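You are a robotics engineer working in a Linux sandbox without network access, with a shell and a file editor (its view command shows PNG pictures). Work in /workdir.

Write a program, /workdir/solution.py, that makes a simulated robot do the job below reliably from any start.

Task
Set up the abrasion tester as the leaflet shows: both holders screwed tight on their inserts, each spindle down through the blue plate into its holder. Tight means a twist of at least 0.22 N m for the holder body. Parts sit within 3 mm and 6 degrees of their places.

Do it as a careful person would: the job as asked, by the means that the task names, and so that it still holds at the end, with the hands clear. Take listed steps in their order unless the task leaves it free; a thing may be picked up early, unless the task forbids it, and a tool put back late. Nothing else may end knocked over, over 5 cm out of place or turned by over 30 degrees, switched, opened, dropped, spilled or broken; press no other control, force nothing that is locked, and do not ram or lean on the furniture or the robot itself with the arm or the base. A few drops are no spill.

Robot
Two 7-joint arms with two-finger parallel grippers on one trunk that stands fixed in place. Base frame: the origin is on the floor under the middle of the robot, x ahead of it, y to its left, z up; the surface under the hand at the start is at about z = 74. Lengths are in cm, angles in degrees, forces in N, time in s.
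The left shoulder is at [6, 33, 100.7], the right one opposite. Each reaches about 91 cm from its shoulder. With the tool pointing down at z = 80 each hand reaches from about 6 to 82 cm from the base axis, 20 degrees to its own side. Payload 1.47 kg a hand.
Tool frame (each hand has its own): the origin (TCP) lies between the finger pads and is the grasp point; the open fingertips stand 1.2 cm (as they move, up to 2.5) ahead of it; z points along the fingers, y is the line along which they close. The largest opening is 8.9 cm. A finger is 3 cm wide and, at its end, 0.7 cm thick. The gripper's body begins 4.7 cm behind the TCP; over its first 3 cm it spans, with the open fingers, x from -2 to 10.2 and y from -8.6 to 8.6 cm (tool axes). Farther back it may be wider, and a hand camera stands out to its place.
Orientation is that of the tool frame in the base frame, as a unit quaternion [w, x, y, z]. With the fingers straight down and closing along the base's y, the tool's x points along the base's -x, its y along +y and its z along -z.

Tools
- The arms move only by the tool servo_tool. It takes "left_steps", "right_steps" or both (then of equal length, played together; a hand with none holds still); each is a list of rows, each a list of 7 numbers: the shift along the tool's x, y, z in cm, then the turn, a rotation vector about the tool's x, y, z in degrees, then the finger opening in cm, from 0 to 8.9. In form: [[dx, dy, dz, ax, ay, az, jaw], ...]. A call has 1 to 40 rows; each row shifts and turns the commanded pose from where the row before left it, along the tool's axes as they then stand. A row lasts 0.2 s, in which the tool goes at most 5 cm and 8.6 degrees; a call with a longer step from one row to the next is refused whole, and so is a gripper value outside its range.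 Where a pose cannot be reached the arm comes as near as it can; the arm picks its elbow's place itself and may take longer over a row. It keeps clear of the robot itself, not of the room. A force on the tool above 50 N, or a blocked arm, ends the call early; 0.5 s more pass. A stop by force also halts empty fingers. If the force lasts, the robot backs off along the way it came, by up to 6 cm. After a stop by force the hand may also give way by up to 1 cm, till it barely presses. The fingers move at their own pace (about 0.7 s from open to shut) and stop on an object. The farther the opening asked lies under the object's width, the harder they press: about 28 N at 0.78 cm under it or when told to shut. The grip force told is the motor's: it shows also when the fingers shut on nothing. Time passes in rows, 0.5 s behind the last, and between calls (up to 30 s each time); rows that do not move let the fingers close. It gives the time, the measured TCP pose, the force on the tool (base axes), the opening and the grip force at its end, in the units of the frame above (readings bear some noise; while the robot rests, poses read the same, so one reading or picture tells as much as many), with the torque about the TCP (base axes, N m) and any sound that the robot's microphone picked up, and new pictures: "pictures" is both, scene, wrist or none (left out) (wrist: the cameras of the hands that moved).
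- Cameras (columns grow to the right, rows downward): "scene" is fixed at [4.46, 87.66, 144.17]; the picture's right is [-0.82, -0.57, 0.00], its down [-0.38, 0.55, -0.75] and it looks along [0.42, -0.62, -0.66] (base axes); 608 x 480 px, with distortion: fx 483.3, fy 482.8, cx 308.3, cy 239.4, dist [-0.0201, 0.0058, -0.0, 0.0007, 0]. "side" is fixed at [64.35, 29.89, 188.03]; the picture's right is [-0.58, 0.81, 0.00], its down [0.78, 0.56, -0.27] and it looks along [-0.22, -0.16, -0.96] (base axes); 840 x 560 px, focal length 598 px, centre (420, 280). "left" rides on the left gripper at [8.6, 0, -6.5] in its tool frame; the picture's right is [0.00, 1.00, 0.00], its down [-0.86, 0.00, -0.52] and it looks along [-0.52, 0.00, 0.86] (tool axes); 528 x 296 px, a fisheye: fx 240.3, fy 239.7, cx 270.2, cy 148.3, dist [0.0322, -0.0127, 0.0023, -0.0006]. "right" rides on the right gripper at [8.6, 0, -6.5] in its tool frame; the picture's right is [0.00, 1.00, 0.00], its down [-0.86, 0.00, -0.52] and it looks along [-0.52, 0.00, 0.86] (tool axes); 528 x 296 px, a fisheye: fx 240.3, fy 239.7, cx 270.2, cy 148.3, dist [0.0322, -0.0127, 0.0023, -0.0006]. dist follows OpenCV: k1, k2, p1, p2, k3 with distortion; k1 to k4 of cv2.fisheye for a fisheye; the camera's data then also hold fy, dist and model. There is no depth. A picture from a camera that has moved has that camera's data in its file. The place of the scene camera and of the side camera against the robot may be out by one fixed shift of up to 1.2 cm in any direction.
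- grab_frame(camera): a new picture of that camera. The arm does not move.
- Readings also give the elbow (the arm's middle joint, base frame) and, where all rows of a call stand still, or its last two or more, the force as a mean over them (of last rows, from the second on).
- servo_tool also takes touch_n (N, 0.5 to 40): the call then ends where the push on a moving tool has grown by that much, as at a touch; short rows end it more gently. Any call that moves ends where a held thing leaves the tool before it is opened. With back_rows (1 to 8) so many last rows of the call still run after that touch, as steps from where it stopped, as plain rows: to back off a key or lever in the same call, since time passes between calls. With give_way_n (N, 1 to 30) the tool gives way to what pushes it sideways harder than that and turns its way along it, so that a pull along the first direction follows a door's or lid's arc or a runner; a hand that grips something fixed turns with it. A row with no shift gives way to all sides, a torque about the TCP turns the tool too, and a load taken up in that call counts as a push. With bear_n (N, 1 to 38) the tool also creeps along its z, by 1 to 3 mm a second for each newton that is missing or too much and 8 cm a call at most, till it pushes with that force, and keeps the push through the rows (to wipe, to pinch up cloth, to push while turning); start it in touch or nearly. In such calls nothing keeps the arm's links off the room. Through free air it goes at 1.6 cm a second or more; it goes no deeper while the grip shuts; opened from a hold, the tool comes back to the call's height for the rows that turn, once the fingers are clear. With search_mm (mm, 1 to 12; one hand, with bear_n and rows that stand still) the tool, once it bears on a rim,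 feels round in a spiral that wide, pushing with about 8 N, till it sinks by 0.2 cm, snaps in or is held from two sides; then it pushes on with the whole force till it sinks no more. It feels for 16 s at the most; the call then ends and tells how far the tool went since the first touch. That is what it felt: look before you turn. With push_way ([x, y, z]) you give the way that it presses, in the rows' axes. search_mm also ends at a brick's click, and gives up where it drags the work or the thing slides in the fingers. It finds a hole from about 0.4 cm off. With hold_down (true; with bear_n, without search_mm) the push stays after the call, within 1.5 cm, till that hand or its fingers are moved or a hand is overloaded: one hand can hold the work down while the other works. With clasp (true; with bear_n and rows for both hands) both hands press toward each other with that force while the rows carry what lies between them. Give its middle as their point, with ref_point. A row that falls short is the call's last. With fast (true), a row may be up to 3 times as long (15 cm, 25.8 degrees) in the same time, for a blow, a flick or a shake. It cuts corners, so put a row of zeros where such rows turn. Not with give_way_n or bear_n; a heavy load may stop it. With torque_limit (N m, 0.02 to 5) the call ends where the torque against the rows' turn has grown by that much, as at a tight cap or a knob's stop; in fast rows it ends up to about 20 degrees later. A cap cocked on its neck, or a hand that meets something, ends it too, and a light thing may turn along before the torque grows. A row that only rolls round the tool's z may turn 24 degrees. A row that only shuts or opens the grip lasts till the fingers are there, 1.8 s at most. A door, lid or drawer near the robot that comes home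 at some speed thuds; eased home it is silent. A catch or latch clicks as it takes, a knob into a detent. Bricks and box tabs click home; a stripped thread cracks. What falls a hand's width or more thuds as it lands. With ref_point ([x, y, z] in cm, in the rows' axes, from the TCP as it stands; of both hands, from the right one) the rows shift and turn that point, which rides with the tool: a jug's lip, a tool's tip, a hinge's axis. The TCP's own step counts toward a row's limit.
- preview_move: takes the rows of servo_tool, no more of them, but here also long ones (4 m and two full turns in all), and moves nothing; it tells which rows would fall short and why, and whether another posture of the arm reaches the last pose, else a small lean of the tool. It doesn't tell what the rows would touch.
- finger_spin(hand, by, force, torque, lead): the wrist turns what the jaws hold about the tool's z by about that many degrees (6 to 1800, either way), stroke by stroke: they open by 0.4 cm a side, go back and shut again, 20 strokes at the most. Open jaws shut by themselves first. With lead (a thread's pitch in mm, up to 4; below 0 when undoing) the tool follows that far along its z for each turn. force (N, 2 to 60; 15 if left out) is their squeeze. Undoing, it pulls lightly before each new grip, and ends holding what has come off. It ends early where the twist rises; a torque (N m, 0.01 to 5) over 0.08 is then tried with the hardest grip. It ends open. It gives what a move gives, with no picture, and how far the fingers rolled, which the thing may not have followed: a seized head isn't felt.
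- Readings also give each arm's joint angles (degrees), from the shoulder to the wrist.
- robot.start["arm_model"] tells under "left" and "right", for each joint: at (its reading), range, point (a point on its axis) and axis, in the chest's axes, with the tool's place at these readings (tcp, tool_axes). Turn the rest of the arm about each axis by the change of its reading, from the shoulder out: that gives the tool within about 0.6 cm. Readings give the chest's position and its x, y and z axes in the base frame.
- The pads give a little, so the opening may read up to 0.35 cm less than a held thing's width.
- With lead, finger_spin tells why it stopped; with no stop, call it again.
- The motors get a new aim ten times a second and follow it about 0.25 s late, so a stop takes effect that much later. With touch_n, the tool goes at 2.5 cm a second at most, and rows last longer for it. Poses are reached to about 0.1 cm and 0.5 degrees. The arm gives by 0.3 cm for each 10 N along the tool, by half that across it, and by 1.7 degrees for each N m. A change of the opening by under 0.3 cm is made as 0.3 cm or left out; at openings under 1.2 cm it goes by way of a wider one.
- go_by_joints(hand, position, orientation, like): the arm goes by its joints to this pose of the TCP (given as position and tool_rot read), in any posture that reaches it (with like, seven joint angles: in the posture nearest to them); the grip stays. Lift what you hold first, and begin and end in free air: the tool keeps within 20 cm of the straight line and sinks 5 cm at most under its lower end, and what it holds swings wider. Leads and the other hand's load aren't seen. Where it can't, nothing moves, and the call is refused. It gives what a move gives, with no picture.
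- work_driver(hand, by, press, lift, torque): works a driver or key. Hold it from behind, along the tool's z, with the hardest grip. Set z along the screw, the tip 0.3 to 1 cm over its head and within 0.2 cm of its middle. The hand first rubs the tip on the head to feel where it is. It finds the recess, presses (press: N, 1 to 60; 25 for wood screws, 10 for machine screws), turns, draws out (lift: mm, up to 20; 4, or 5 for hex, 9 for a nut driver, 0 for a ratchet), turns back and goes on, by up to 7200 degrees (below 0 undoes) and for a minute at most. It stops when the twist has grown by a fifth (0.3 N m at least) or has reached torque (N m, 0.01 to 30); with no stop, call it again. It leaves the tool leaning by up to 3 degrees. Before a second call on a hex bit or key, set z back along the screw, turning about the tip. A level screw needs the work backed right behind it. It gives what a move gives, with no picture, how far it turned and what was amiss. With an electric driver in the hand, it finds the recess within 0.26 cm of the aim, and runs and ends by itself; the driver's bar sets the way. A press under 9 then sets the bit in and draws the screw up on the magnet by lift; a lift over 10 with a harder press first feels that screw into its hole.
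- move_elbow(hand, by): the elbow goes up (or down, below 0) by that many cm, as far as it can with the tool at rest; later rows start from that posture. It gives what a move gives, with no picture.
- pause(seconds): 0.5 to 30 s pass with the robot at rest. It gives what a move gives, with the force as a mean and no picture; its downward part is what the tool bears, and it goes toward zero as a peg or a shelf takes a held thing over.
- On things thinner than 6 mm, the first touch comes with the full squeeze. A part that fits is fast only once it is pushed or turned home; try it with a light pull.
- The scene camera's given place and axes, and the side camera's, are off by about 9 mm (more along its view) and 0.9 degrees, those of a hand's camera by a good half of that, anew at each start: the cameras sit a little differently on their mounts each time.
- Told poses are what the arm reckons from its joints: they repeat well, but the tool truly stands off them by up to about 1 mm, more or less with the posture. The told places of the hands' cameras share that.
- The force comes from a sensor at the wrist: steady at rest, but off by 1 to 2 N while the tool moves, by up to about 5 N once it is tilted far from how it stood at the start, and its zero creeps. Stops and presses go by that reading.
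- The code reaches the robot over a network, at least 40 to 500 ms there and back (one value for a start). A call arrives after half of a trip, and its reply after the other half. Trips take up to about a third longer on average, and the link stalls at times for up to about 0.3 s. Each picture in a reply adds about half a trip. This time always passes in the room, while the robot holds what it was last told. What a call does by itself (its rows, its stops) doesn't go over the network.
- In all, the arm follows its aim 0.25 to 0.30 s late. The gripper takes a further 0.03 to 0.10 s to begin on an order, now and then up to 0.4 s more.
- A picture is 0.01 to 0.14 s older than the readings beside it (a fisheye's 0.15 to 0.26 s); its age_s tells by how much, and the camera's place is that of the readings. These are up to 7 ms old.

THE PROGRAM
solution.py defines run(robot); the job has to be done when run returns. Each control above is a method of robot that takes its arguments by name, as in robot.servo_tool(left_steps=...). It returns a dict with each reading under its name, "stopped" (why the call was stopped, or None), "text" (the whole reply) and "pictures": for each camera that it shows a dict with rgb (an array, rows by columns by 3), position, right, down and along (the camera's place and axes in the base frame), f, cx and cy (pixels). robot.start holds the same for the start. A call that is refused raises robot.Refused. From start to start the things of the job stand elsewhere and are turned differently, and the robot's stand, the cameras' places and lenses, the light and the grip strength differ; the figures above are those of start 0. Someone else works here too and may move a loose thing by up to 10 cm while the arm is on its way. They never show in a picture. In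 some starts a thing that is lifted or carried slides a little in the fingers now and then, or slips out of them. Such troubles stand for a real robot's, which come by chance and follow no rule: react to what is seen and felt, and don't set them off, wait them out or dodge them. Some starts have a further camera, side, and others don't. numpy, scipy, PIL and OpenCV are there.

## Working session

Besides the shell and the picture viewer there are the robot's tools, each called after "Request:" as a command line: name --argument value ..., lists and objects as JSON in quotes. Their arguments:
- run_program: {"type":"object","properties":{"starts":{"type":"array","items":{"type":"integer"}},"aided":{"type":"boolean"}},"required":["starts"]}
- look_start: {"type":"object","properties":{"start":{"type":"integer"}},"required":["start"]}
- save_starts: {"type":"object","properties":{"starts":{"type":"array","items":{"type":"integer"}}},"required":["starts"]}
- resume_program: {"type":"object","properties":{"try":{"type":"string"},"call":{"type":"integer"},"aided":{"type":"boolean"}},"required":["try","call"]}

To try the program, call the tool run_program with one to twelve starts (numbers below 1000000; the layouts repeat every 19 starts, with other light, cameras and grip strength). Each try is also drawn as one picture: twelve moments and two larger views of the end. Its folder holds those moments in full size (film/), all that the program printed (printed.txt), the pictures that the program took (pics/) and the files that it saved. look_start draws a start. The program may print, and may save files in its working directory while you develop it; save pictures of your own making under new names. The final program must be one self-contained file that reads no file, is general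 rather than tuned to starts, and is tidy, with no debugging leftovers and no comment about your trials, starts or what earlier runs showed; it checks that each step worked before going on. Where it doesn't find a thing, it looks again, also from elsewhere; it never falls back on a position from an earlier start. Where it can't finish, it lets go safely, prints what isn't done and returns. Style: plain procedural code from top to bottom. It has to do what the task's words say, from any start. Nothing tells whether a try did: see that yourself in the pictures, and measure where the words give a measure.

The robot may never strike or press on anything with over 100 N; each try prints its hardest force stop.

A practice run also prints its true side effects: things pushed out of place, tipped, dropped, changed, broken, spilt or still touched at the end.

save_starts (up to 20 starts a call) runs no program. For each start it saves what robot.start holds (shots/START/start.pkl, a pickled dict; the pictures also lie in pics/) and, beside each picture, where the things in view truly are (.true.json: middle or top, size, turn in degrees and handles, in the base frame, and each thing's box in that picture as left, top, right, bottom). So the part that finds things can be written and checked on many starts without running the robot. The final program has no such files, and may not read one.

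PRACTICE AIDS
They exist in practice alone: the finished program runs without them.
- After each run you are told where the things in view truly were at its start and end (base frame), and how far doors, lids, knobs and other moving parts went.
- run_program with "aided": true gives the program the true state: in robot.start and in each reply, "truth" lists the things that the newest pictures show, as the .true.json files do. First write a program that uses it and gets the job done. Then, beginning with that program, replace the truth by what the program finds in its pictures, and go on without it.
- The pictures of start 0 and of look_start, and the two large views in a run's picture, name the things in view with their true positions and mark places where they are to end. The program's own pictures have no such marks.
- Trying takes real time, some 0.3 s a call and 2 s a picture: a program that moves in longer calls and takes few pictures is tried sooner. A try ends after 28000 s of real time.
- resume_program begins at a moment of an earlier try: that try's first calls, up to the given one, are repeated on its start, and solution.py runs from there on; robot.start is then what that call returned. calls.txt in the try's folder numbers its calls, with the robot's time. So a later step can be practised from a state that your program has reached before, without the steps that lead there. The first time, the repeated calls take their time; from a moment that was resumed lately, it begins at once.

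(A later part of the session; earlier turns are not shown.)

Request:
run_program --starts '[38,39,40,41,44,45,47,48,50,51,53,56]' --aided true

```text
start 38: the program crashed; ended at 187 s after 81 calls; force stops 0; side effects: abr ring0 on the floor; picture: runs/025_start38/film.png
truly, at the start (base frame, cm): abrasion tester base middle [54.7, 18.5, 79.4], turned -176.0 degrees; guide plate middle [64.1, 45.0, 75.6], turned -96.0 degrees; steel ball middle [58.1, 1.4, 74.9], turned 122.0 degrees; steel ball middle [46.3, -20.2, 74.9], turned -3.0 degrees; steel ball middle [46.8, -24.1, 74.9], turned -76.0 degrees; clamp ring middle [43.1, 41.0, 74.7], turned 9.0 degrees; specimen cup middle [49.3, 0.4, 74.7], turned 82.0 degrees; pressing insert middle [40.1, 3.1, 74.9], turned -174.0 degrees; spindle middle [68.4, -17.7, 79.4], turned -89.0 degrees; loading weight middle [58.7, -7.5, 75.3], turned 131.0 degrees; clamp ring middle [46.0, 59.9, 74.7], turned -123.0 degrees; specimen cup middle [49.6, -7.8, 74.7], turned 16.0 degrees; pressing insert middle [65.5, 3.7, 74.9], turned -72.0 degrees; spindle middle [68.5, -22.3, 79.4], turned -89.0 degrees; loading weight middle [38.0, -5.9, 75.3], turned 62.0 degrees; holder body middle [39.2, -24.9, 75.6], turned 97.0 degrees
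truly, at the end (base frame, cm): abrasion tester base middle [54.7, 18.5, 79.4], turned -176.0 degrees; guide plate middle [64.1, 45.0, 75.6], turned -96.0 degrees; steel ball middle [58.1, 1.4, 74.9], turned 122.0 degrees; steel ball middle [46.3, -20.2, 74.9], turned -3.0 degrees; steel ball middle [46.8, -24.1, 74.9], turned -76.0 degrees; clamp ring middle [23.6, 46.3, 44.4], turned -70.0 degrees; specimen cup middle [49.3, 0.4, 74.7], turned 82.0 degrees; pressing insert middle [40.1, 3.1, 74.9], turned -174.0 degrees; spindle middle [68.4, -17.7, 79.4], turned -89.0 degrees; loading weight middle [58.7, -7.5, 75.3], turned 131.0 degrees; clamp ring middle [46.0, 59.9, 74.7], turned -123.0 degrees; specimen cup middle [49.6, -7.8, 74.7], turned 16.0 degrees; pressing insert middle [65.5, 3.7, 74.9], turned -72.0 degrees; spindle middle [68.5, -22.3, 79.4], turned -89.0 degrees; loading weight middle [38.0, -5.9, 75.3], turned 62.0 degrees; holder body middle [39.2, -24.9, 75.6], turned 97.0 degrees
Traceback (most recent call last):
  File "solution.py", line 872, in run
    do_step(*step)
    ~~~~~~~^^^^^^^
  File "solution.py", line 851, in do_step
    place(thing, grip, goal)
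    ~~~~~^^^^^^^^^^^^^^^^^^^
  File "solution.py", line 717, in place
    travel(hand, goal["at"] - rotation.apply(grip["in_tool"]) + above + [0, 0, 5], yaw, lean, load_points(kind, grip), pace=3.0)
    ~~~~~~^^^^^^^^^^^^^^^^^^^^^^^^^^^^^^^^^^^^^^^^^^^^^^^^^^^^^^^^^^^^^^^^^^^^^^^^^^^^^^^^^^^^^^^^^^^^^^^^^^^^^^^^^^^^^^^^^^^^^^
  File "solution.py", line 251, in travel
    move(hand, [*here[:2], height], pace=2.0)
    ~~~~^^^^^^^^^^^^^^^^^^^^^^^^^^^^^^^^^^^^^
  File "solution.py", line 156, in move
    raise Trouble(f"the {hand} arm did not get to {position.round()}")
<run_path>.Trouble: the left arm did not get to [41. 46. 91.]

start 39: the program crashed; ended at 263 s after 118 calls; force stops 0; side effects: abr ring0 on the floor; picture: runs/025_start39/film.png
truly, at the start (base frame, cm): abrasion tester base middle [60.0, 26.9, 79.4], turned -179.0 degrees; guide plate middle [73.5, 58.9, 75.6], turned -21.0 degrees; steel ball middle [70.6, 7.0, 74.9], turned -56.0 degrees; steel ball middle [78.2, 10.3, 74.9], turned 122.0 degrees; steel ball middle [66.1, 3.4, 74.9], turned -36.0 degrees; clamp ring middle [49.7, 45.3, 74.7], turned -82.0 degrees; specimen cup middle [81.0, -16.9, 74.7], turned -177.0 degrees; pressing insert middle [55.3, 12.1, 74.9], turned -176.0 degrees; spindle middle [73.5, -13.2, 79.4], turned -90.0 degrees; loading weight middle [47.8, 10.7, 75.3], turned -120.0 degrees; clamp ring middle [45.9, 68.8, 74.7], turned -44.0 degrees; specimen cup middle [51.8, -17.5, 74.7], turned 154.0 degrees; pressing insert middle [71.4, -24.7, 74.9], turned -46.0 degrees; spindle middle [73.5, -17.8, 79.4], turned -90.0 degrees; loading weight middle [65.0, -14.0, 75.3], turned 173.0 degrees; holder body middle [45.7, -6.3, 75.6], turned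 3.0 degrees
truly, at the end (base frame, cm): abrasion tester base middle [60.0, 26.9, 79.4], turned -179.0 degrees; guide plate middle [73.5, 58.9, 75.6], turned -21.0 degrees; steel ball middle [70.6, 7.0, 74.9], turned -56.0 degrees; steel ball middle [78.2, 10.3, 74.9], turned 122.0 degrees; steel ball middle [66.1, 3.4, 74.9], turned -36.0 degrees; clamp ring middle [36.3, 49.1, 69.8], turned -107.0 degrees; specimen cup middle [81.0, -16.9, 74.7], turned -177.0 degrees; pressing insert middle [55.3, 12.1, 74.9], turned -176.0 degrees; spindle middle [73.5, -13.2, 79.4], turned -90.0 degrees; loading weight middle [47.8, 10.7, 75.3], turned -120.0 degrees; clamp ring middle [67.8, 29.1, 78.1], turned -93.0 degrees; specimen cup middle [51.8, -17.5, 74.7], turned 154.0 degrees; pressing insert middle [71.4, -24.7, 74.9], turned -46.0 degrees; spindle middle [73.5, -17.8, 79.4], turned -90.0 degrees; loading weight middle [65.0, -14.0, 75.3], turned 173.0 degrees; holder body middle [45.7, -6.3, 75.6], turned 3.0 degrees
Traceback (most recent call last):
  File "solution.py", line 872, in run
    do_step(*step)
    ~~~~~~~^^^^^^^
  File "solution.py", line 851, in do_step
    place(thing, grip, goal)
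    ~~~~~^^^^^^^^^^^^^^^^^^^
  File "solution.py", line 717, in place
    travel(hand, goal["at"] - rotation.apply(grip["in_tool"]) + above + [0, 0, 5], yaw, lean, load_points(kind, grip), pace=3.0)
    ~~~~~~^^^^^^^^^^^^^^^^^^^^^^^^^^^^^^^^^^^^^^^^^^^^^^^^^^^^^^^^^^^^^^^^^^^^^^^^^^^^^^^^^^^^^^^^^^^^^^^^^^^^^^^^^^^^^^^^^^^^^^
  File "solution.py", line 251, in travel
    move(hand, [*here[:2], height], pace=2.0)
    ~~~~^^^^^^^^^^^^^^^^^^^^^^^^^^^^^^^^^^^^^
  File "solution.py", line 156, in move
    raise Trouble(f"the {hand} arm did not get to {position.round()}")
<run_path>.Trouble: the left arm did not get to [48. 51. 91.]

start 40: the program ran to its end; ended at 1455 s after 930 calls; force stops 0; side effects: none; picture: runs/025_start40/film.png
truly, at the start (base frame, cm): abrasion tester base middle [43.6, 26.1, 79.4], turned -89.0 degrees; guide plate middle [56.3, 63.1, 75.6], turned -83.0 degrees; steel ball middle [63.2, 16.1, 74.9], turned -110.0 degrees; steel ball middle [66.8, 1.3, 74.9], turned -136.0 degrees; steel ball middle [65.2, -5.7, 74.9], turned 46.0 degrees; clamp ring middle [34.7, 53.0, 74.7], turned -108.0 degrees; specimen cup middle [28.8, 40.1, 74.7], turned 157.0 degrees; pressing insert middle [49.0, -7.6, 74.9], turned -38.0 degrees; spindle middle [58.5, -8.2, 79.4], turned -90.0 degrees; loading weight middle [59.1, 28.5, 75.3], turned -46.0 degrees; clamp ring middle [39.1, 70.5, 74.7], turned -93.0 degrees; specimen cup middle [28.2, 25.0, 74.7], turned -151.0 degrees; pressing insert middle [42.1, -6.7, 74.9], turned -162.0 degrees; spindle middle [58.5, -12.8, 79.4], turned -90.0 degrees; loading weight middle [32.3, -8.3, 75.3], turned -75.0 degrees; holder body middle [39.8, 2.7, 75.6], turned 121.0 degrees
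truly, at the end (base frame, cm): abrasion tester base middle [43.6, 26.1, 79.4], turned -89.0 degrees; guide plate middle [44.6, 26.2, 84.8], turned -90.0 degrees; steel ball middle [66.4, 13.8, 74.9], turned -94.0 degrees; steel ball middle [64.8, 24.3, 74.9], turned 124.0 degrees; steel ball middle [49.5, 14.8, 82.6], turned 73.0 degrees; clamp ring middle [41.6, 33.9, 78.1], turned -129.0 degrees; specimen cup middle [41.6, 33.9, 79.5], turned 3.0 degrees; pressing insert middle [41.6, 18.4, 80.0], turned 49.0 degrees; spindle middle [41.6, 34.0, 86.5], turned 0.0 degrees; loading weight middle [41.8, 18.3, 89.2], turned -96.0 degrees; clamp ring middle [41.7, 18.3, 78.1], turned -162.0 degrees; specimen cup middle [41.7, 18.3, 79.5], turned 68.0 degrees; pressing insert middle [41.5, 33.9, 80.0], turned -68.0 degrees; spindle middle [41.7, 18.3, 86.5], turned -89.0 degrees; loading weight middle [41.6, 33.9, 89.2], turned 55.0 degrees; holder body middle [41.6, 33.9, 81.2], turned -165.0 degrees

start 41: the program crashed; ended at 755 s after 441 calls; force stops 0; side effects: none; picture: runs/025_start41/film.png
truly, at the start (base frame, cm): abrasion tester base middle [56.0, 12.2, 79.4], turned -88.0 degrees; guide plate middle [71.8, 51.3, 75.6], turned 75.0 degrees; steel ball middle [59.1, -17.9, 74.9], turned 165.0 degrees; steel ball middle [45.3, -26.9, 74.9], turned 178.0 degrees; steel ball middle [74.8, 14.9, 74.9], turned 101.0 degrees; clamp ring middle [49.6, 36.4, 74.7], turned -92.0 degrees; specimen cup middle [50.0, -13.9, 74.7], turned 89.0 degrees; pressing insert middle [51.0, -27.3, 74.9], turned -65.0 degrees; spindle middle [72.2, -25.7, 79.4], turned -97.0 degrees; loading weight middle [75.9, -39.5, 75.3], turned -21.0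 degrees; clamp ring middle [46.9, 59.3, 74.7], turned 75.0 degrees; specimen cup middle [59.6, -23.3, 74.7], turned -82.0 degrees; pressing insert middle [73.4, 6.8, 74.9], turned -136.0 degrees; spindle middle [71.6, -30.3, 79.4], turned -97.0 degrees; loading weight middle [67.1, -38.5, 75.3], turned 46.0 degrees; holder body middle [40.4, 4.4, 75.6], turned -80.0 degrees
truly, at the end (base frame, cm): abrasion tester base middle [56.0, 12.2, 79.4], turned -88.0 degrees; guide plate middle [71.8, 51.3, 75.6], turned 75.0 degrees; steel ball middle [59.1, -17.9, 74.9], turned 165.0 degrees; steel ball middle [45.3, -26.9, 74.9], turned 178.0 degrees; steel ball middle [74.8, 14.9, 74.9], turned 101.0 degrees; clamp ring middle [53.8, 19.9, 78.1], turned -111.0 degrees; specimen cup middle [53.8, 19.8, 79.5], turned 169.0 degrees; pressing insert middle [54.2, 4.3, 80.0], turned -35.0 degrees; spindle middle [72.2, -25.7, 79.4], turned -97.0 degrees; loading weight middle [75.9, -39.5, 75.3], turned -21.0 degrees; clamp ring middle [54.3, 4.3, 78.1], turned 6.0 degrees; specimen cup middle [54.3, 4.3, 79.5], turned 103.0 degrees; pressing insert middle [53.7, 19.8, 80.0], turned -106.0 degrees; spindle middle [71.6, -30.3, 79.4], turned -97.0 degrees; loading weight middle [67.1, -38.5, 75.3], turned 46.0 degrees; holder body middle [40.4, 4.4, 75.6], turned -80.0 degrees
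Traceback (most recent call last):
  File "solution.py", line 872, in run
    do_step(*step)
    ~~~~~~~^^^^^^^
  File "solution.py", line 850, in do_step
    pick(thing, grip)
    ~~~~^^^^^^^^^^^^^
  File "solution.py", line 671, in pick
    look_closely(hand, thing)
    ~~~~~~~~~~~~^^^^^^^^^^^^^
  File "solution.py", line 915, in look_closely
    if not F: raise Trouble('body not seen')
              ^^^^^^^^^^^^^^^^^^^^^^^^^^^^^^
<run_path>.Trouble: body not seen

start 44: the program crashed; ended at 223 s after 120 calls; force stops 0; side effects: none; picture: runs/025_start44/film.png
truly, at the start (base frame, cm): abrasion tester base middle [45.1, 23.0, 79.4], turned -85.0 degrees; guide plate middle [69.2, 59.8, 75.6], turned 41.0 degrees; steel ball middle [28.4, 3.8, 74.9], turned -42.0 degrees; steel ball middle [54.4, -5.1, 75.5], turned -108.0 degrees; steel ball middle [30.2, -28.5, 74.9], turned -25.0 degrees; clamp ring middle [36.3, 50.9, 74.7], turned 170.0 degrees; specimen cup middle [32.2, -2.3, 74.7], turned 117.0 degrees; pressing insert middle [45.4, -9.0, 74.9], turned 151.0 degrees; spindle middle [55.7, -10.5, 79.4], turned -94.0 degrees; loading weight middle [28.1, 12.1, 75.3], turned -129.0 degrees; clamp ring middle [31.6, 69.3, 74.7], turned -10.0 degrees; specimen cup middle [41.8, 1.1, 74.7], turned 1.0 degrees; pressing insert middle [26.0, -17.5, 74.9], turned 143.0 degrees; spindle middle [55.4, -15.1, 79.4], turned -94.0 degrees; loading weight middle [35.4, -13.0, 75.3], turned -90.0 degrees; holder body middle [44.6, -23.0, 75.6], turned 80.0 degrees
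truly, at the end (base frame, cm): abrasion tester base middle [45.1, 23.0, 79.4], turned -85.0 degrees; guide plate middle [69.2, 59.8, 75.6], turned 41.0 degrees; steel ball middle [28.4, 3.8, 74.9], turned -42.0 degrees; steel ball middle [54.4, -5.1, 75.5], turned -108.0 degrees; steel ball middle [30.2, -28.5, 74.9], turned -25.0 degrees; clamp ring middle [42.3, 42.8, 76.7], turned 114.0 degrees; specimen cup middle [32.2, -2.3, 74.7], turned 117.0 degrees; pressing insert middle [45.4, -9.0, 74.9], turned 151.0 degrees; spindle middle [55.7, -10.5, 79.4], turned -94.0 degrees; loading weight middle [28.1, 12.1, 75.3], turned -129.0 degrees; clamp ring middle [42.5, 30.5, 78.1], turned -60.0 degrees; specimen cup middle [41.8, 1.1, 74.7], turned 1.0 degrees; pressing insert middle [26.0, -17.5, 74.9], turned 143.0 degrees; spindle middle [55.4, -15.1, 79.4], turned -94.0 degrees; loading weight middle [35.4, -13.0, 75.3], turned -90.0 degrees; holder body middle [44.6, -23.0, 75.6], turned 80.0 degrees
Traceback (most recent call last):
  File "solution.py", line 872, in run
    do_step(*step)
    ~~~~~~~^^^^^^^
  File "solution.py", line 851, in do_step
    place(thing, grip, goal)
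    ~~~~~^^^^^^^^^^^^^^^^^^^
  File "solution.py", line 717, in place
    travel(hand, goal["at"] - rotation.apply(grip["in_tool"]) + above + [0, 0, 5], yaw, lean, load_points(kind, grip), pace=3.0)
    ~~~~~~^^^^^^^^^^^^^^^^^^^^^^^^^^^^^^^^^^^^^^^^^^^^^^^^^^^^^^^^^^^^^^^^^^^^^^^^^^^^^^^^^^^^^^^^^^^^^^^^^^^^^^^^^^^^^^^^^^^^^^
  File "solution.py", line 252, in travel
    move(hand, [*position[:2], height], yaw, lean, pace)
    ~~~~^^^^^^^^^^^^^^^^^^^^^^^^^^^^^^^^^^^^^^^^^^^^^^^^
  File "solution.py", line 156, in move
    raise Trouble(f"the {hand} arm did not get to {position.round()}")
<run_path>.Trouble: the left arm did not get to [41. 10. 91.]

start 45: the program crashed; ended at 352 s after 194 calls; force stops 0; side effects: abr cup0 is still touched; picture: runs/025_start45/film.png
truly, at the start (base frame, cm): abrasion tester base middle [49.1, 12.0, 79.4], turned 175.0 degrees; guide plate middle [67.1, 49.2, 75.6], turned 160.0 degrees; steel ball middle [39.1, -6.2, 74.9], turned -117.0 degrees; steel ball middle [38.6, -11.4, 74.9], turned 83.0 degrees; steel ball middle [34.5, -18.7, 74.9], turned 108.0 degrees; clamp ring middle [43.5, 35.5, 74.7], turned -4.0 degrees; specimen cup middle [48.6, -19.7, 74.7], turned 39.0 degrees; pressing insert middle [49.2, -38.5, 74.9], turned -98.0 degrees; spindle middle [63.9, -16.9, 79.4], turned -98.0 degrees; loading weight middle [81.9, -18.6, 75.3], turned 139.0 degrees; clamp ring middle [38.9, 56.6, 74.7], turned -91.0 degrees; specimen cup middle [54.1, -5.3, 74.7], turned 137.0 degrees; pressing insert middle [35.6, -35.1, 74.9], turned 173.0 degrees; spindle middle [63.3, -21.5, 79.4], turned -98.0 degrees; loading weight middle [49.7, -28.5, 75.3], turned -117.0 degrees; holder body middle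 [36.4, -25.3, 75.6], turned 77.0 degrees
truly, at the end (base frame, cm): abrasion tester base middle [49.1, 12.0, 79.4], turned 175.0 degrees; guide plate middle [67.1, 49.2, 75.6], turned 160.0 degrees; steel ball middle [39.1, -6.2, 74.9], turned -117.0 degrees; steel ball middle [38.6, -11.4, 74.9], turned 83.0 degrees; steel ball middle [34.5, -18.7, 74.9], turned 108.0 degrees; clamp ring middle [41.5, 14.8, 78.1], turned -34.0 degrees; specimen cup middle [42.3, 11.7, 87.4], turned 66.0 degrees; pressing insert middle [49.2, -38.5, 74.9], turned -98.0 degrees; spindle middle [63.9, -16.9, 79.4], turned -98.0 degrees; loading weight middle [81.9, -18.6, 75.3], turned 139.0 degrees; clamp ring middle [57.1, 13.3, 78.1], turned -158.0 degrees; specimen cup middle [54.1, -5.3, 74.7], turned 137.0 degrees; pressing insert middle [35.6, -35.1, 74.9], turned 173.0 degrees; spindle middle [63.3, -21.5, 79.4], turned -98.0 degrees; loading weight middle [49.7, -28.5, 75.3], turned -117.0 degrees; holder body middle [36.4, -25.3, 75.6], turned 77.0 degrees
Traceback (most recent call last):
  File "solution.py", line 872, in run
    do_step(*step)
    ~~~~~~~^^^^^^^
  File "solution.py", line 851, in do_step
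    place(thing, grip, goal)
    ~~~~~^^^^^^^^^^^^^^^^^^^
  File "solution.py", line 717, in place
    travel(hand, goal["at"] - rotation.apply(grip["in_tool"]) + above + [0, 0, 5], yaw, lean, load_points(kind, grip), pace=3.0)
    ~~~~~~^^^^^^^^^^^^^^^^^^^^^^^^^^^^^^^^^^^^^^^^^^^^^^^^^^^^^^^^^^^^^^^^^^^^^^^^^^^^^^^^^^^^^^^^^^^^^^^^^^^^^^^^^^^^^^^^^^^^^^
  File "solution.py", line 252, in travel
    move(hand, [*position[:2], height], yaw, lean, pace)
    ~~~~^^^^^^^^^^^^^^^^^^^^^^^^^^^^^^^^^^^^^^^^^^^^^^^^
  File "solution.py", line 156, in move
    raise Trouble(f"the {hand} arm did not get to {position.round()}")
<run_path>.Trouble: the right arm did not get to [42. 15. 89.]

start 47: the program ran to its end; ended at 1743 s after 1026 calls; force stops 0; side effects: none; picture: runs/025_start47/film.png
truly, at the start (base frame, cm): abrasion tester base middle [36.3, 26.7, 79.4], turned -88.0 degrees; guide plate middle [52.1, 62.8, 75.6], turned -87.0 degrees; steel ball middle [52.6, 25.7, 74.9], turned 68.0 degrees; steel ball middle [23.8, -1.4, 74.9], turned -116.0 degrees; steel ball middle [23.4, 4.0, 74.9], turned -65.0 degrees; clamp ring middle [33.7, 51.7, 74.7], turned -96.0 degrees; specimen cup middle [24.0, -12.1, 74.7], turned -179.0 degrees; pressing insert middle [22.1, 24.8, 74.9], turned -12.0 degrees; spindle middle [52.6, -8.6, 79.4], turned -92.0 degrees; loading weight middle [32.9, -5.4, 75.3], turned -144.0 degrees; clamp ring middle [33.7, 72.8, 74.7], turned 163.0 degrees; specimen cup middle [35.3, -25.5, 74.7], turned 61.0 degrees; pressing insert middle [60.6, -4.9, 74.9], turned -24.0 degrees; spindle middle [52.5, -13.2, 79.4], turned -92.0 degrees; loading weight middle [45.1, -21.7, 75.3], turned -27.0 degrees; holder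 body middle [42.3, 3.6, 75.6], turned 104.0 degrees
truly, at the end (base frame, cm): abrasion tester base middle [36.3, 26.7, 79.4], turned -88.0 degrees; guide plate middle [37.2, 26.8, 85.2], turned -88.0 degrees; steel ball middle [41.6, 38.1, 82.6], turned 119.0 degrees; steel ball middle [32.3, 26.6, 82.6], turned -107.0 degrees; steel ball middle [42.4, 15.7, 82.6], turned -55.0 degrees; clamp ring middle [34.1, 34.4, 78.1], turned -126.0 degrees; specimen cup middle [34.0, 34.4, 79.5], turned -47.0 degrees; pressing insert middle [34.5, 18.9, 80.0], turned 89.0 degrees; spindle middle [34.0, 34.4, 86.5], turned -51.0 degrees; loading weight middle [34.0, 34.4, 89.2], turned -84.0 degrees; clamp ring middle [34.6, 18.8, 78.1], turned 123.0 degrees; specimen cup middle [34.5, 18.9, 79.5], turned 153.0 degrees; pressing insert middle [34.0, 34.4, 80.0], turned 38.0 degrees; spindle middle [34.6, 18.9, 86.5], turned -92.0 degrees; loading weight middle [34.6, 18.8, 89.2], turned 14.0 degrees; holder body middle [34.5, 18.9, 81.2], turned 165.0 degrees

start 48: the program crashed; ended at 430 s after 212 calls; force stops 0; side effects: none; picture: runs/025_start48/film.png
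truly, at the start (base frame, cm): abrasion tester base middle [53.0, 17.0, 79.4], turned -90.0 degrees; guide plate middle [72.5, 58.5, 75.6], turned -157.0 degrees; steel ball middle [70.0, -4.3, 75.5], turned -98.0 degrees; steel ball middle [78.0, -23.8, 74.9], turned -131.0 degrees; steel ball middle [57.3, -25.4, 74.9], turned -166.0 degrees; clamp ring middle [44.4, 44.8, 74.7], turned -148.0 degrees; specimen cup middle [68.4, 21.1, 74.7], turned -43.0 degrees; pressing insert middle [38.5, 3.0, 74.9], turned 9.0 degrees; spindle middle [68.4, -14.0, 79.4], turned -89.0 degrees; loading weight middle [37.7, 15.5, 75.3], turned -71.0 degrees; clamp ring middle [46.2, 63.8, 74.7], turned -4.0 degrees; specimen cup middle [65.5, -31.6, 74.7], turned 170.0 degrees; pressing insert middle [57.9, -8.6, 74.9], turned 130.0 degrees; spindle middle [68.4, -18.6, 79.4], turned -89.0 degrees; loading weight middle [55.5, -31.0, 75.3], turned -179.0 degrees; holder body middle [47.4, -29.5, 75.6], turned -46.0 degrees
truly, at the end (base frame, cm): abrasion tester base middle [53.0, 17.0, 79.4], turned -90.0 degrees; guide plate middle [72.5, 58.5, 75.6], turned -157.0 degrees; steel ball middle [70.0, -4.3, 75.5], turned -98.0 degrees; steel ball middle [78.0, -23.8, 74.9], turned -131.0 degrees; steel ball middle [57.3, -25.4, 74.9], turned -166.0 degrees; clamp ring middle [51.0, 9.1, 78.1], turned 173.0 degrees; specimen cup middle [68.4, 21.1, 74.7], turned -43.0 degrees; pressing insert middle [38.5, 3.0, 74.9], turned 9.0 degrees; spindle middle [68.4, -14.0, 79.4], turned -89.0 degrees; loading weight middle [37.7, 15.5, 75.3], turned -71.0 degrees; clamp ring middle [51.1, 24.8, 78.1], turned -41.0 degrees; specimen cup middle [51.1, 9.2, 79.5], turned 140.0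 degrees; pressing insert middle [57.9, -8.6, 74.9], turned 130.0 degrees; spindle middle [68.4, -18.6, 79.4], turned -89.0 degrees; loading weight middle [55.5, -31.0, 75.3], turned -179.0 degrees; holder body middle [47.4, -29.5, 75.6], turned -46.0 degrees
Traceback (most recent call last):
  File "solution.py", line 851, in do_step
    place(thing, grip, goal)
    ~~~~~^^^^^^^^^^^^^^^^^^^
  File "solution.py", line 733, in place
    hover(hand, thing, thing["at"], yaw, lean, grip["in_tool"])
    ~~~~~^^^^^^^^^^^^^^^^^^^^^^^^^^^^^^^^^^^^^^^^^^^^^^^^^^^^^^
  File "solution.py", line 661, in hover
    travel(hand, foot - rotation.apply(in_tool + [0, 0, back]), yaw, lean)
    ~~~~~~^^^^^^^^^^^^^^^^^^^^^^^^^^^^^^^^^^^^^^^^^^^^^^^^^^^^^^^^^^^^^^^^
  File "solution.py", line 251, in travel
    move(hand, [*here[:2], height], pace=2.0)
    ~~~~^^^^^^^^^^^^^^^^^^^^^^^^^^^^^^^^^^^^^
  File "solution.py", line 156, in move
    raise Trouble(f"the {hand} arm did not get to {position.round()}")
<run_path>.Trouble: the right arm did not get to [51.  9. 88.]

During handling of the above exception, another exception occurred:

Traceback (most recent call last):
  File "solution.py", line 872, in run
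    do_step(*step)
    ~~~~~~~^^^^^^^
  File "solution.py", line 859, in do_step
    note('missing', take_stock(sweep()))
                               ~~~~~^^
  File "solution.py", line 589, in sweep
    travel(hand, camera_over(hand, [x - shift, y + shift, BENCH], 0, 31, 40), 0, 31, exact=False)
    ~~~~~~^^^^^^^^^^^^^^^^^^^^^^^^^^^^^^^^^^^^^^^^^^^^^^^^^^^^^^^^^^^^^^^^^^^^^^^^^^^^^^^^^^^^^^^
  File "solution.py", line 251, in travel
    move(hand, [*here[:2], height], pace=2.0)
    ~~~~^^^^^^^^^^^^^^^^^^^^^^^^^^^^^^^^^^^^^
  File "solution.py", line 156, in move
    raise Trouble(f"the {hand} arm did not get to {position.round()}")
<run_path>.Trouble: the right arm did not get to [ 51.   9. 104.]

start 50: the program crashed; ended at 197 s after 80 calls; force stops 0; side effects: none; picture: runs/025_start50/film.png
truly, at the start (base frame, cm): abrasion tester base middle [58.0, 27.0, 79.4], turned -90.0 degrees; guide plate middle [76.6, 57.3, 75.6], turned 0.0 degrees; steel ball middle [77.8, 13.5, 74.9], turned -126.0 degrees; steel ball middle [46.6, -5.5, 74.9], turned 162.0 degrees; steel ball middle [81.7, -11.1, 74.9], turned -37.0 degrees; clamp ring middle [54.0, 55.5, 74.7], turned -84.0 degrees; specimen cup middle [46.0, 4.9, 74.7], turned 83.0 degrees; pressing insert middle [51.7, -2.6, 74.9], turned -13.0 degrees; spindle middle [74.7, -6.5, 79.4], turned -92.0 degrees; loading weight middle [63.3, 2.8, 75.3], turned -25.0 degrees; clamp ring middle [55.6, 75.6, 74.7], turned 126.0 degrees; specimen cup middle [73.0, 25.3, 74.7], turned 44.0 degrees; pressing insert middle [43.8, 11.9, 74.9], turned -158.0 degrees; spindle middle [74.6, -11.1, 79.4], turned -92.0 degrees; loading weight middle [66.0, -7.5, 75.3], turned -100.0 degrees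; holder body middle [64.9, -21.3, 75.6], turned -13.0 degrees
truly, at the end (base frame, cm): abrasion tester base middle [58.0, 27.0, 79.4], turned -90.0 degrees; guide plate middle [76.6, 57.3, 75.6], turned 0.0 degrees; steel ball middle [77.8, 13.5, 74.9], turned -126.0 degrees; steel ball middle [46.6, -5.5, 74.9], turned 162.0 degrees; steel ball middle [81.7, -11.1, 74.9], turned -37.0 degrees; clamp ring middle [54.8, 53.5, 75.2], turned -77.0 degrees; specimen cup middle [46.0, 4.9, 74.7], turned 83.0 degrees; pressing insert middle [51.7, -2.6, 74.9], turned -13.0 degrees; spindle middle [74.7, -6.5, 79.4], turned -92.0 degrees; loading weight middle [63.3, 2.8, 75.3], turned -25.0 degrees; clamp ring middle [55.6, 75.6, 74.7], turned 126.0 degrees; specimen cup middle [73.0, 25.3, 74.7], turned 44.0 degrees; pressing insert middle [43.8, 11.9, 74.9], turned -158.0 degrees; spindle middle [74.6, -11.1, 79.4], turned -92.0 degrees; loading weight middle [66.0, -7.5, 75.3], turned -100.0 degrees; holder body middle [64.9, -21.3, 75.6], turned -13.0 degrees
Traceback (most recent call last):
  File "solution.py", line 872, in run
    do_step(*step)
    ~~~~~~~^^^^^^^
  File "solution.py", line 851, in do_step
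    place(thing, grip, goal)
    ~~~~~^^^^^^^^^^^^^^^^^^^
  File "solution.py", line 717, in place
    travel(hand, goal["at"] - rotation.apply(grip["in_tool"]) + above + [0, 0, 5], yaw, lean, load_points(kind, grip), pace=3.0)
    ~~~~~~^^^^^^^^^^^^^^^^^^^^^^^^^^^^^^^^^^^^^^^^^^^^^^^^^^^^^^^^^^^^^^^^^^^^^^^^^^^^^^^^^^^^^^^^^^^^^^^^^^^^^^^^^^^^^^^^^^^^^^
  File "solution.py", line 251, in travel
    move(hand, [*here[:2], height], pace=2.0)
    ~~~~^^^^^^^^^^^^^^^^^^^^^^^^^^^^^^^^^^^^^
  File "solution.py", line 156, in move
    raise Trouble(f"the {hand} arm did not get to {position.round()}")
<run_path>.Trouble: the left arm did not get to [56. 50. 91.]

start 51: the program crashed; ended at 261 s after 132 calls; force stops 0; side effects: none; picture: runs/025_start51/film.png
truly, at the start (base frame, cm): abrasion tester base middle [45.2, 28.2, 79.4], turned -10.0 degrees; guide plate middle [62.9, 60.3, 75.6], turned 5.0 degrees; steel ball middle [74.9, -4.6, 74.9], turned -139.0 degrees; steel ball middle [66.3, 0.3, 74.9], turned 32.0 degrees; steel ball middle [27.2, -6.6, 74.9], turned 101.0 degrees; clamp ring middle [34.2, 55.2, 74.7], turned 82.0 degrees; specimen cup middle [33.4, 8.1, 74.7], turned -146.0 degrees; pressing insert middle [36.6, -0.7, 74.9], turned -107.0 degrees; spindle middle [58.5, -8.2, 79.4], turned -90.0 degrees; loading weight middle [49.7, 7.7, 75.3], turned 38.0 degrees; clamp ring middle [39.6, 74.3, 74.7], turned 13.0 degrees; specimen cup middle [36.5, -7.6, 74.7], turned 171.0 degrees; pressing insert middle [43.0, -1.0, 74.9], turned -169.0 degrees; spindle middle [58.5, -12.8, 79.4], turned -90.0 degrees; loading weight middle [46.9, -21.8, 75.3], turned 75.0 degrees; holder body middle [35.5, -19.4, 75.6], turned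 169.0 degrees
truly, at the end (base frame, cm): abrasion tester base middle [45.2, 28.2, 79.4], turned -10.0 degrees; guide plate middle [62.9, 60.3, 75.6], turned 5.0 degrees; steel ball middle [74.9, -4.6, 74.9], turned -139.0 degrees; steel ball middle [66.3, 0.3, 74.9], turned 32.0 degrees; steel ball middle [27.2, -6.6, 74.9], turned 101.0 degrees; clamp ring middle [52.5, 24.9, 78.1], turned 22.0 degrees; specimen cup middle [33.4, 8.1, 74.7], turned -146.0 degrees; pressing insert middle [36.6, -0.7, 74.9], turned -107.0 degrees; spindle middle [58.5, -8.2, 79.4], turned -90.0 degrees; loading weight middle [49.7, 7.7, 75.3], turned 38.0 degrees; clamp ring middle [37.2, 27.5, 78.1], turned -9.0 degrees; specimen cup middle [36.5, -7.6, 74.7], turned 171.0 degrees; pressing insert middle [43.0, -1.0, 74.9], turned -169.0 degrees; spindle middle [58.5, -12.8, 79.4], turned -90.0 degrees; loading weight middle [46.9, -21.8, 75.3], turned 75.0 degrees; holder body middle [35.5, -19.4, 75.6], turned 169.0 degrees
Traceback (most recent call last):
  File "solution.py", line 872, in run
    do_step(*step)
    ~~~~~~~^^^^^^^
  File "solution.py", line 851, in do_step
    place(thing, grip, goal)
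    ~~~~~^^^^^^^^^^^^^^^^^^^
  File "solution.py", line 725, in place
    settle(hand, position + above, yaw, lean)
    ~~~~~~^^^^^^^^^^^^^^^^^^^^^^^^^^^^^^^^^^^
  File "solution.py", line 163, in settle
    move(hand, position, yaw, lean, pace)
    ~~~~^^^^^^^^^^^^^^^^^^^^^^^^^^^^^^^^^
  File "solution.py", line 156, in move
    raise Trouble(f"the {hand} arm did not get to {position.round()}")
<run_path>.Trouble: the left arm did not get to [40. 23. 85.]

start 53: the program crashed; ended at 777 s after 478 calls; force stops 0; side effects: none; picture: runs/025_start53/film.png
truly, at the start (base frame, cm): abrasion tester base middle [40.5, 25.3, 79.4], turned 2.0 degrees; guide plate middle [60.5, 60.9, 75.6], turned -102.0 degrees; steel ball middle [44.3, 11.6, 74.9], turned -175.0 degrees; steel ball middle [59.6, 18.3, 74.9], turned 143.0 degrees; steel ball middle [32.5, 4.4, 74.9], turned 53.0 degrees; clamp ring middle [42.8, 44.0, 74.7], turned 78.0 degrees; specimen cup middle [24.8, 9.9, 74.7], turned 116.0 degrees; pressing insert middle [49.6, 9.4, 74.9], turned -124.0 degrees; spindle middle [56.1, -14.6, 79.4], turned -97.0 degrees; loading weight middle [38.3, 3.5, 75.3], turned 0.0 degrees; clamp ring middle [42.8, 63.0, 74.7], turned 178.0 degrees; specimen cup middle [42.2, -3.9, 74.7], turned 110.0 degrees; pressing insert middle [33.3, -4.5, 74.9], turned 8.0 degrees; spindle middle [55.5, -19.1, 79.4], turned -97.0 degrees; loading weight middle [45.9, -14.5, 75.3], turned -113.0 degrees; holder body middle [37.0, -12.0, 75.6], turned -178.0 degrees
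truly, at the end (base frame, cm): abrasion tester base middle [40.5, 25.3, 79.4], turned 2.0 degrees; guide plate middle [60.5, 60.9, 75.6], turned -102.0 degrees; steel ball middle [44.3, 11.6, 74.9], turned -175.0 degrees; steel ball middle [59.6, 18.3, 74.9], turned 143.0 degrees; steel ball middle [32.5, 4.4, 74.9], turned 53.0 degrees; clamp ring middle [32.8, 23.0, 78.1], turned 77.0 degrees; specimen cup middle [32.8, 23.0, 79.5], turned 166.0 degrees; pressing insert middle [48.4, 23.5, 80.0], turned -65.0 degrees; spindle middle [56.1, -14.6, 79.4], turned -97.0 degrees; loading weight middle [38.3, 3.5, 75.3], turned 0.0 degrees; clamp ring middle [48.4, 23.6, 78.1], turned 128.0 degrees; specimen cup middle [48.4, 23.5, 79.5], turned -94.0 degrees; pressing insert middle [32.8, 23.0, 80.0], turned 19.0 degrees; spindle middle [55.5, -19.1, 79.4], turned -97.0 degrees; loading weight middle [45.9, -14.5, 75.3], turned -113.0 degrees; holder body middle [36.6, -14.5, 75.6], turned -175.0 degrees
Traceback (most recent call last):
  File "solution.py", line 872, in run
    do_step(*step)
    ~~~~~~~^^^^^^^
  File "solution.py", line 851, in do_step
    place(thing, grip, goal)
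    ~~~~~^^^^^^^^^^^^^^^^^^^
  File "solution.py", line 717, in place
    travel(hand, goal["at"] - rotation.apply(grip["in_tool"]) + above + [0, 0, 5], yaw, lean, load_points(kind, grip), pace=3.0)
    ~~~~~~^^^^^^^^^^^^^^^^^^^^^^^^^^^^^^^^^^^^^^^^^^^^^^^^^^^^^^^^^^^^^^^^^^^^^^^^^^^^^^^^^^^^^^^^^^^^^^^^^^^^^^^^^^^^^^^^^^^^^^
  File "solution.py", line 251, in travel
    move(hand, [*here[:2], height], pace=2.0)
    ~~~~^^^^^^^^^^^^^^^^^^^^^^^^^^^^^^^^^^^^^
  File "solution.py", line 156, in move
    raise Trouble(f"the {hand} arm did not get to {position.round()}")
<run_path>.Trouble: the right arm did not get to [ 37. -12.  91.]

start 56: the program crashed; ended at 112 s after 56 calls; force stops 0; side effects: none; picture: runs/025_start56/film.png
truly, at the start (base frame, cm): abrasion tester base middle [46.3, 27.9, 79.4], turned 87.0 degrees; guide plate middle [63.8, 66.0, 75.6], turned -6.0 degrees; steel ball middle [72.6, -2.3, 74.9], turned 170.0 degrees; steel ball middle [60.9, 25.7, 74.9], turned 112.0 degrees; steel ball middle [43.1, -5.2, 74.9], turned 152.0 degrees; clamp ring middle [35.0, 56.1, 74.7], turned 36.0 degrees; specimen cup middle [37.3, 6.6, 74.7], turned 26.0 degrees; pressing insert middle [30.7, 22.2, 74.9], turned -25.0 degrees; spindle middle [56.0, -11.7, 79.4], turned -92.0 degrees; loading weight middle [35.8, -4.7, 75.3], turned 73.0 degrees; clamp ring middle [38.2, 75.0, 74.7], turned -124.0 degrees; specimen cup middle [47.1, 5.8, 74.7], turned 86.0 degrees; pressing insert middle [63.8, -17.9, 74.9], turned -135.0 degrees; spindle middle [55.9, -16.3, 79.4], turned -92.0 degrees; loading weight middle [47.8, -14.0, 75.3], turned -53.0 degrees; holder body middle [29.9, -19.0, 75.6], turned 8.0 degrees
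truly, at the end (base frame, cm): abrasion tester base middle [46.3, 27.9, 79.4], turned 87.0 degrees; guide plate middle [63.8, 66.0, 75.6], turned -6.0 degrees; steel ball middle [72.6, -2.3, 74.9], turned 170.0 degrees; steel ball middle [60.9, 25.7, 74.9], turned 112.0 degrees; steel ball middle [43.1, -5.2, 74.9], turned 152.0 degrees; clamp ring middle [35.0, 56.1, 74.7], turned 36.0 degrees; specimen cup middle [37.3, 6.6, 74.7], turned 26.0 degrees; pressing insert middle [30.7, 22.2, 74.9], turned -25.0 degrees; spindle middle [56.0, -11.7, 79.4], turned -92.0 degrees; loading weight middle [35.8, -4.7, 75.3], turned 73.0 degrees; clamp ring middle [38.2, 75.0, 74.7], turned -124.0 degrees; specimen cup middle [47.1, 5.8, 74.7], turned 86.0 degrees; pressing insert middle [63.8, -17.9, 74.9], turned -135.0 degrees; spindle middle [55.9, -16.3, 79.4], turned -92.0 degrees; loading weight middle [47.8, -14.0, 75.3], turned -53.0 degrees; holder body middle [29.9, -19.0, 75.6], turned 8.0 degrees
Traceback (most recent call last):
  File "solution.py", line 870, in run
    survey()
    ~~~~~~^^
  File "solution.py", line 636, in survey
    share = calibrate(views + views_of_base("left", base) + views_of_base("right", base), base)
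                                                            ~~~~~~~~~~~~~^^^^^^^^^^^^^^^
  File "solution.py", line 608, in views_of_base
    travel(hand, position, yaw, lean, exact=False)
    ~~~~~~^^^^^^^^^^^^^^^^^^^^^^^^^^^^^^^^^^^^^^^^
  File "solution.py", line 252, in travel
    move(hand, [*position[:2], height], yaw, lean, pace)
    ~~~~^^^^^^^^^^^^^^^^^^^^^^^^^^^^^^^^^^^^^^^^^^^^^^^^
  File "solution.py", line 156, in move
    raise Trouble(f"the {hand} arm did not get to {position.round()}")
<run_path>.Trouble: the right arm did not get to [40. 26. 99.]
```

```bash
cd /workdir && grep -H "TROUBLE\|MOVED\|NO \|NONE\|NOT\|missing \['" runs/025*/out.txt | cut -c10-170
```

```text
start38/out.txt:187 TROUBLE the left arm did not get to [41. 46. 91.]
start39/out.txt:262 TROUBLE the left arm did not get to [48. 51. 91.]
start40/out.txt:406 MOVED placed specimen cup [41.6, 33.9, 79.5] [41.4, 34.2, 79.5] 0
start40/out.txt:519 MOVED placed specimen cup [41.4, 34.2, 79.5] [41.3, 34.5, 79.5] 0
start40/out.txt:519 MOVED placed pressing insert [41.5, 34.1, 80.0] [41.2, 34.5, 80.0] 0
start40/out.txt:714 MOVED screwed specimen cup [41.3, 34.5, 79.5] [41.7, 34.0, 79.5] 0
start40/out.txt:714 MOVED screwed pressing insert [41.2, 34.5, 80.0] [41.6, 34.0, 80.0] 0
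start40/out.txt:763 MOVED placed pressing insert [41.8, 18.4, 80.0] [41.7, 18.7, 80.0] 0
start40/out.txt:763 MOVED placed specimen cup [41.8, 18.4, 79.5] [41.8, 18.6, 79.5] 0
start40/out.txt:994 MOVED screwed pressing insert [41.7, 18.7, 80.0] [41.6, 18.4, 80.0] 0
start40/out.txt:994 MOVED screwed specimen cup [41.8, 18.6, 79.5] [41.7, 18.4, 79.5] 0
start40/out.txt:1053 TROUBLE tilted
start40/out.txt:1084 missing ['ball']
start40/out.txt:1144 TROUBLE tilted
start40/out.txt:1175 missing ['ball', 'ball']
start40/out.txt:1175 NO GRIP ball
start41/out.txt:318 TROUBLE the fingers met something on the way to the cup
start41/out.txt:527 TROUBLE body not seen
start41/out.txt:588 TROUBLE body not seen
start41/out.txt:646 TROUBLE body not seen
start41/out.txt:705 TROUBLE body not seen
start41/out.txt:754 TROUBLE body not seen
start44/out.txt:222 TROUBLE the left arm did not get to [41. 10. 91.]
start45/out.txt:216 TROUBLE the grip on the ring missed
start45/out.txt:352 TROUBLE the right arm did not get to [42. 15. 89.]
start47/out.txt:406 TROUBLE the right arm did not get to [22. 25. 84.]
start47/out.txt:466 TROUBLE the right arm did not get to [ 22.  25. 103.]
start47/out.txt:546 TROUBLE the grip on the insert missed
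start47/out.txt:996 MOVED screwed pressing insert [34.7, 18.8, 80.0] [34.4, 18.9, 80.0] 0
start47/out.txt:996 MOVED screwed specimen cup [34.6, 18.8, 79.5] [34.4, 18.9, 79.5] 0
start47/out.txt:1057 MOVED placed specimen cup [34.1, 34.4, 79.5] [34.3, 34.4, 79.5] 0
start47/out.txt:1057 MOVED placed pressing insert [34.0, 34.3, 80.0] [34.4, 34.4, 80.0] 0
start47/out.txt:1268 MOVED screwed specimen cup [34.3, 34.4, 79.5] [34.0, 34.4, 79.5] 0
start47/out.txt:1268 MOVED screwed pressing insert [34.4, 34.4, 80.0] [34.0, 34.4, 80.0] 0
start48/out.txt:257 TROUBLE the grip on the ring missed
start48/out.txt:429 TROUBLE the right arm did not get to [51.  9. 88.]
start50/out.txt:197 TROUBLE the left arm did not get to [56. 50. 91.]
start51/out.txt:261 TROUBLE the left arm did not get to [40. 23. 85.]
start53/out.txt:531 MOVED placed specimen cup [48.5, 23.5, 79.5] [48.7, 23.5, 79.5] 0
start53/out.txt:756 MOVED screwed pressing insert [48.7, 23.4, 80.0] [48.4, 23.5, 80.0] 0
start53/out.txt:756 MOVED screwed specimen cup [48.7, 23.5, 79.5] [48.4, 23.5, 79.5] 0
start53/out.txt:777 TROUBLE the right arm did not get to [ 37. -12.  91.]
```

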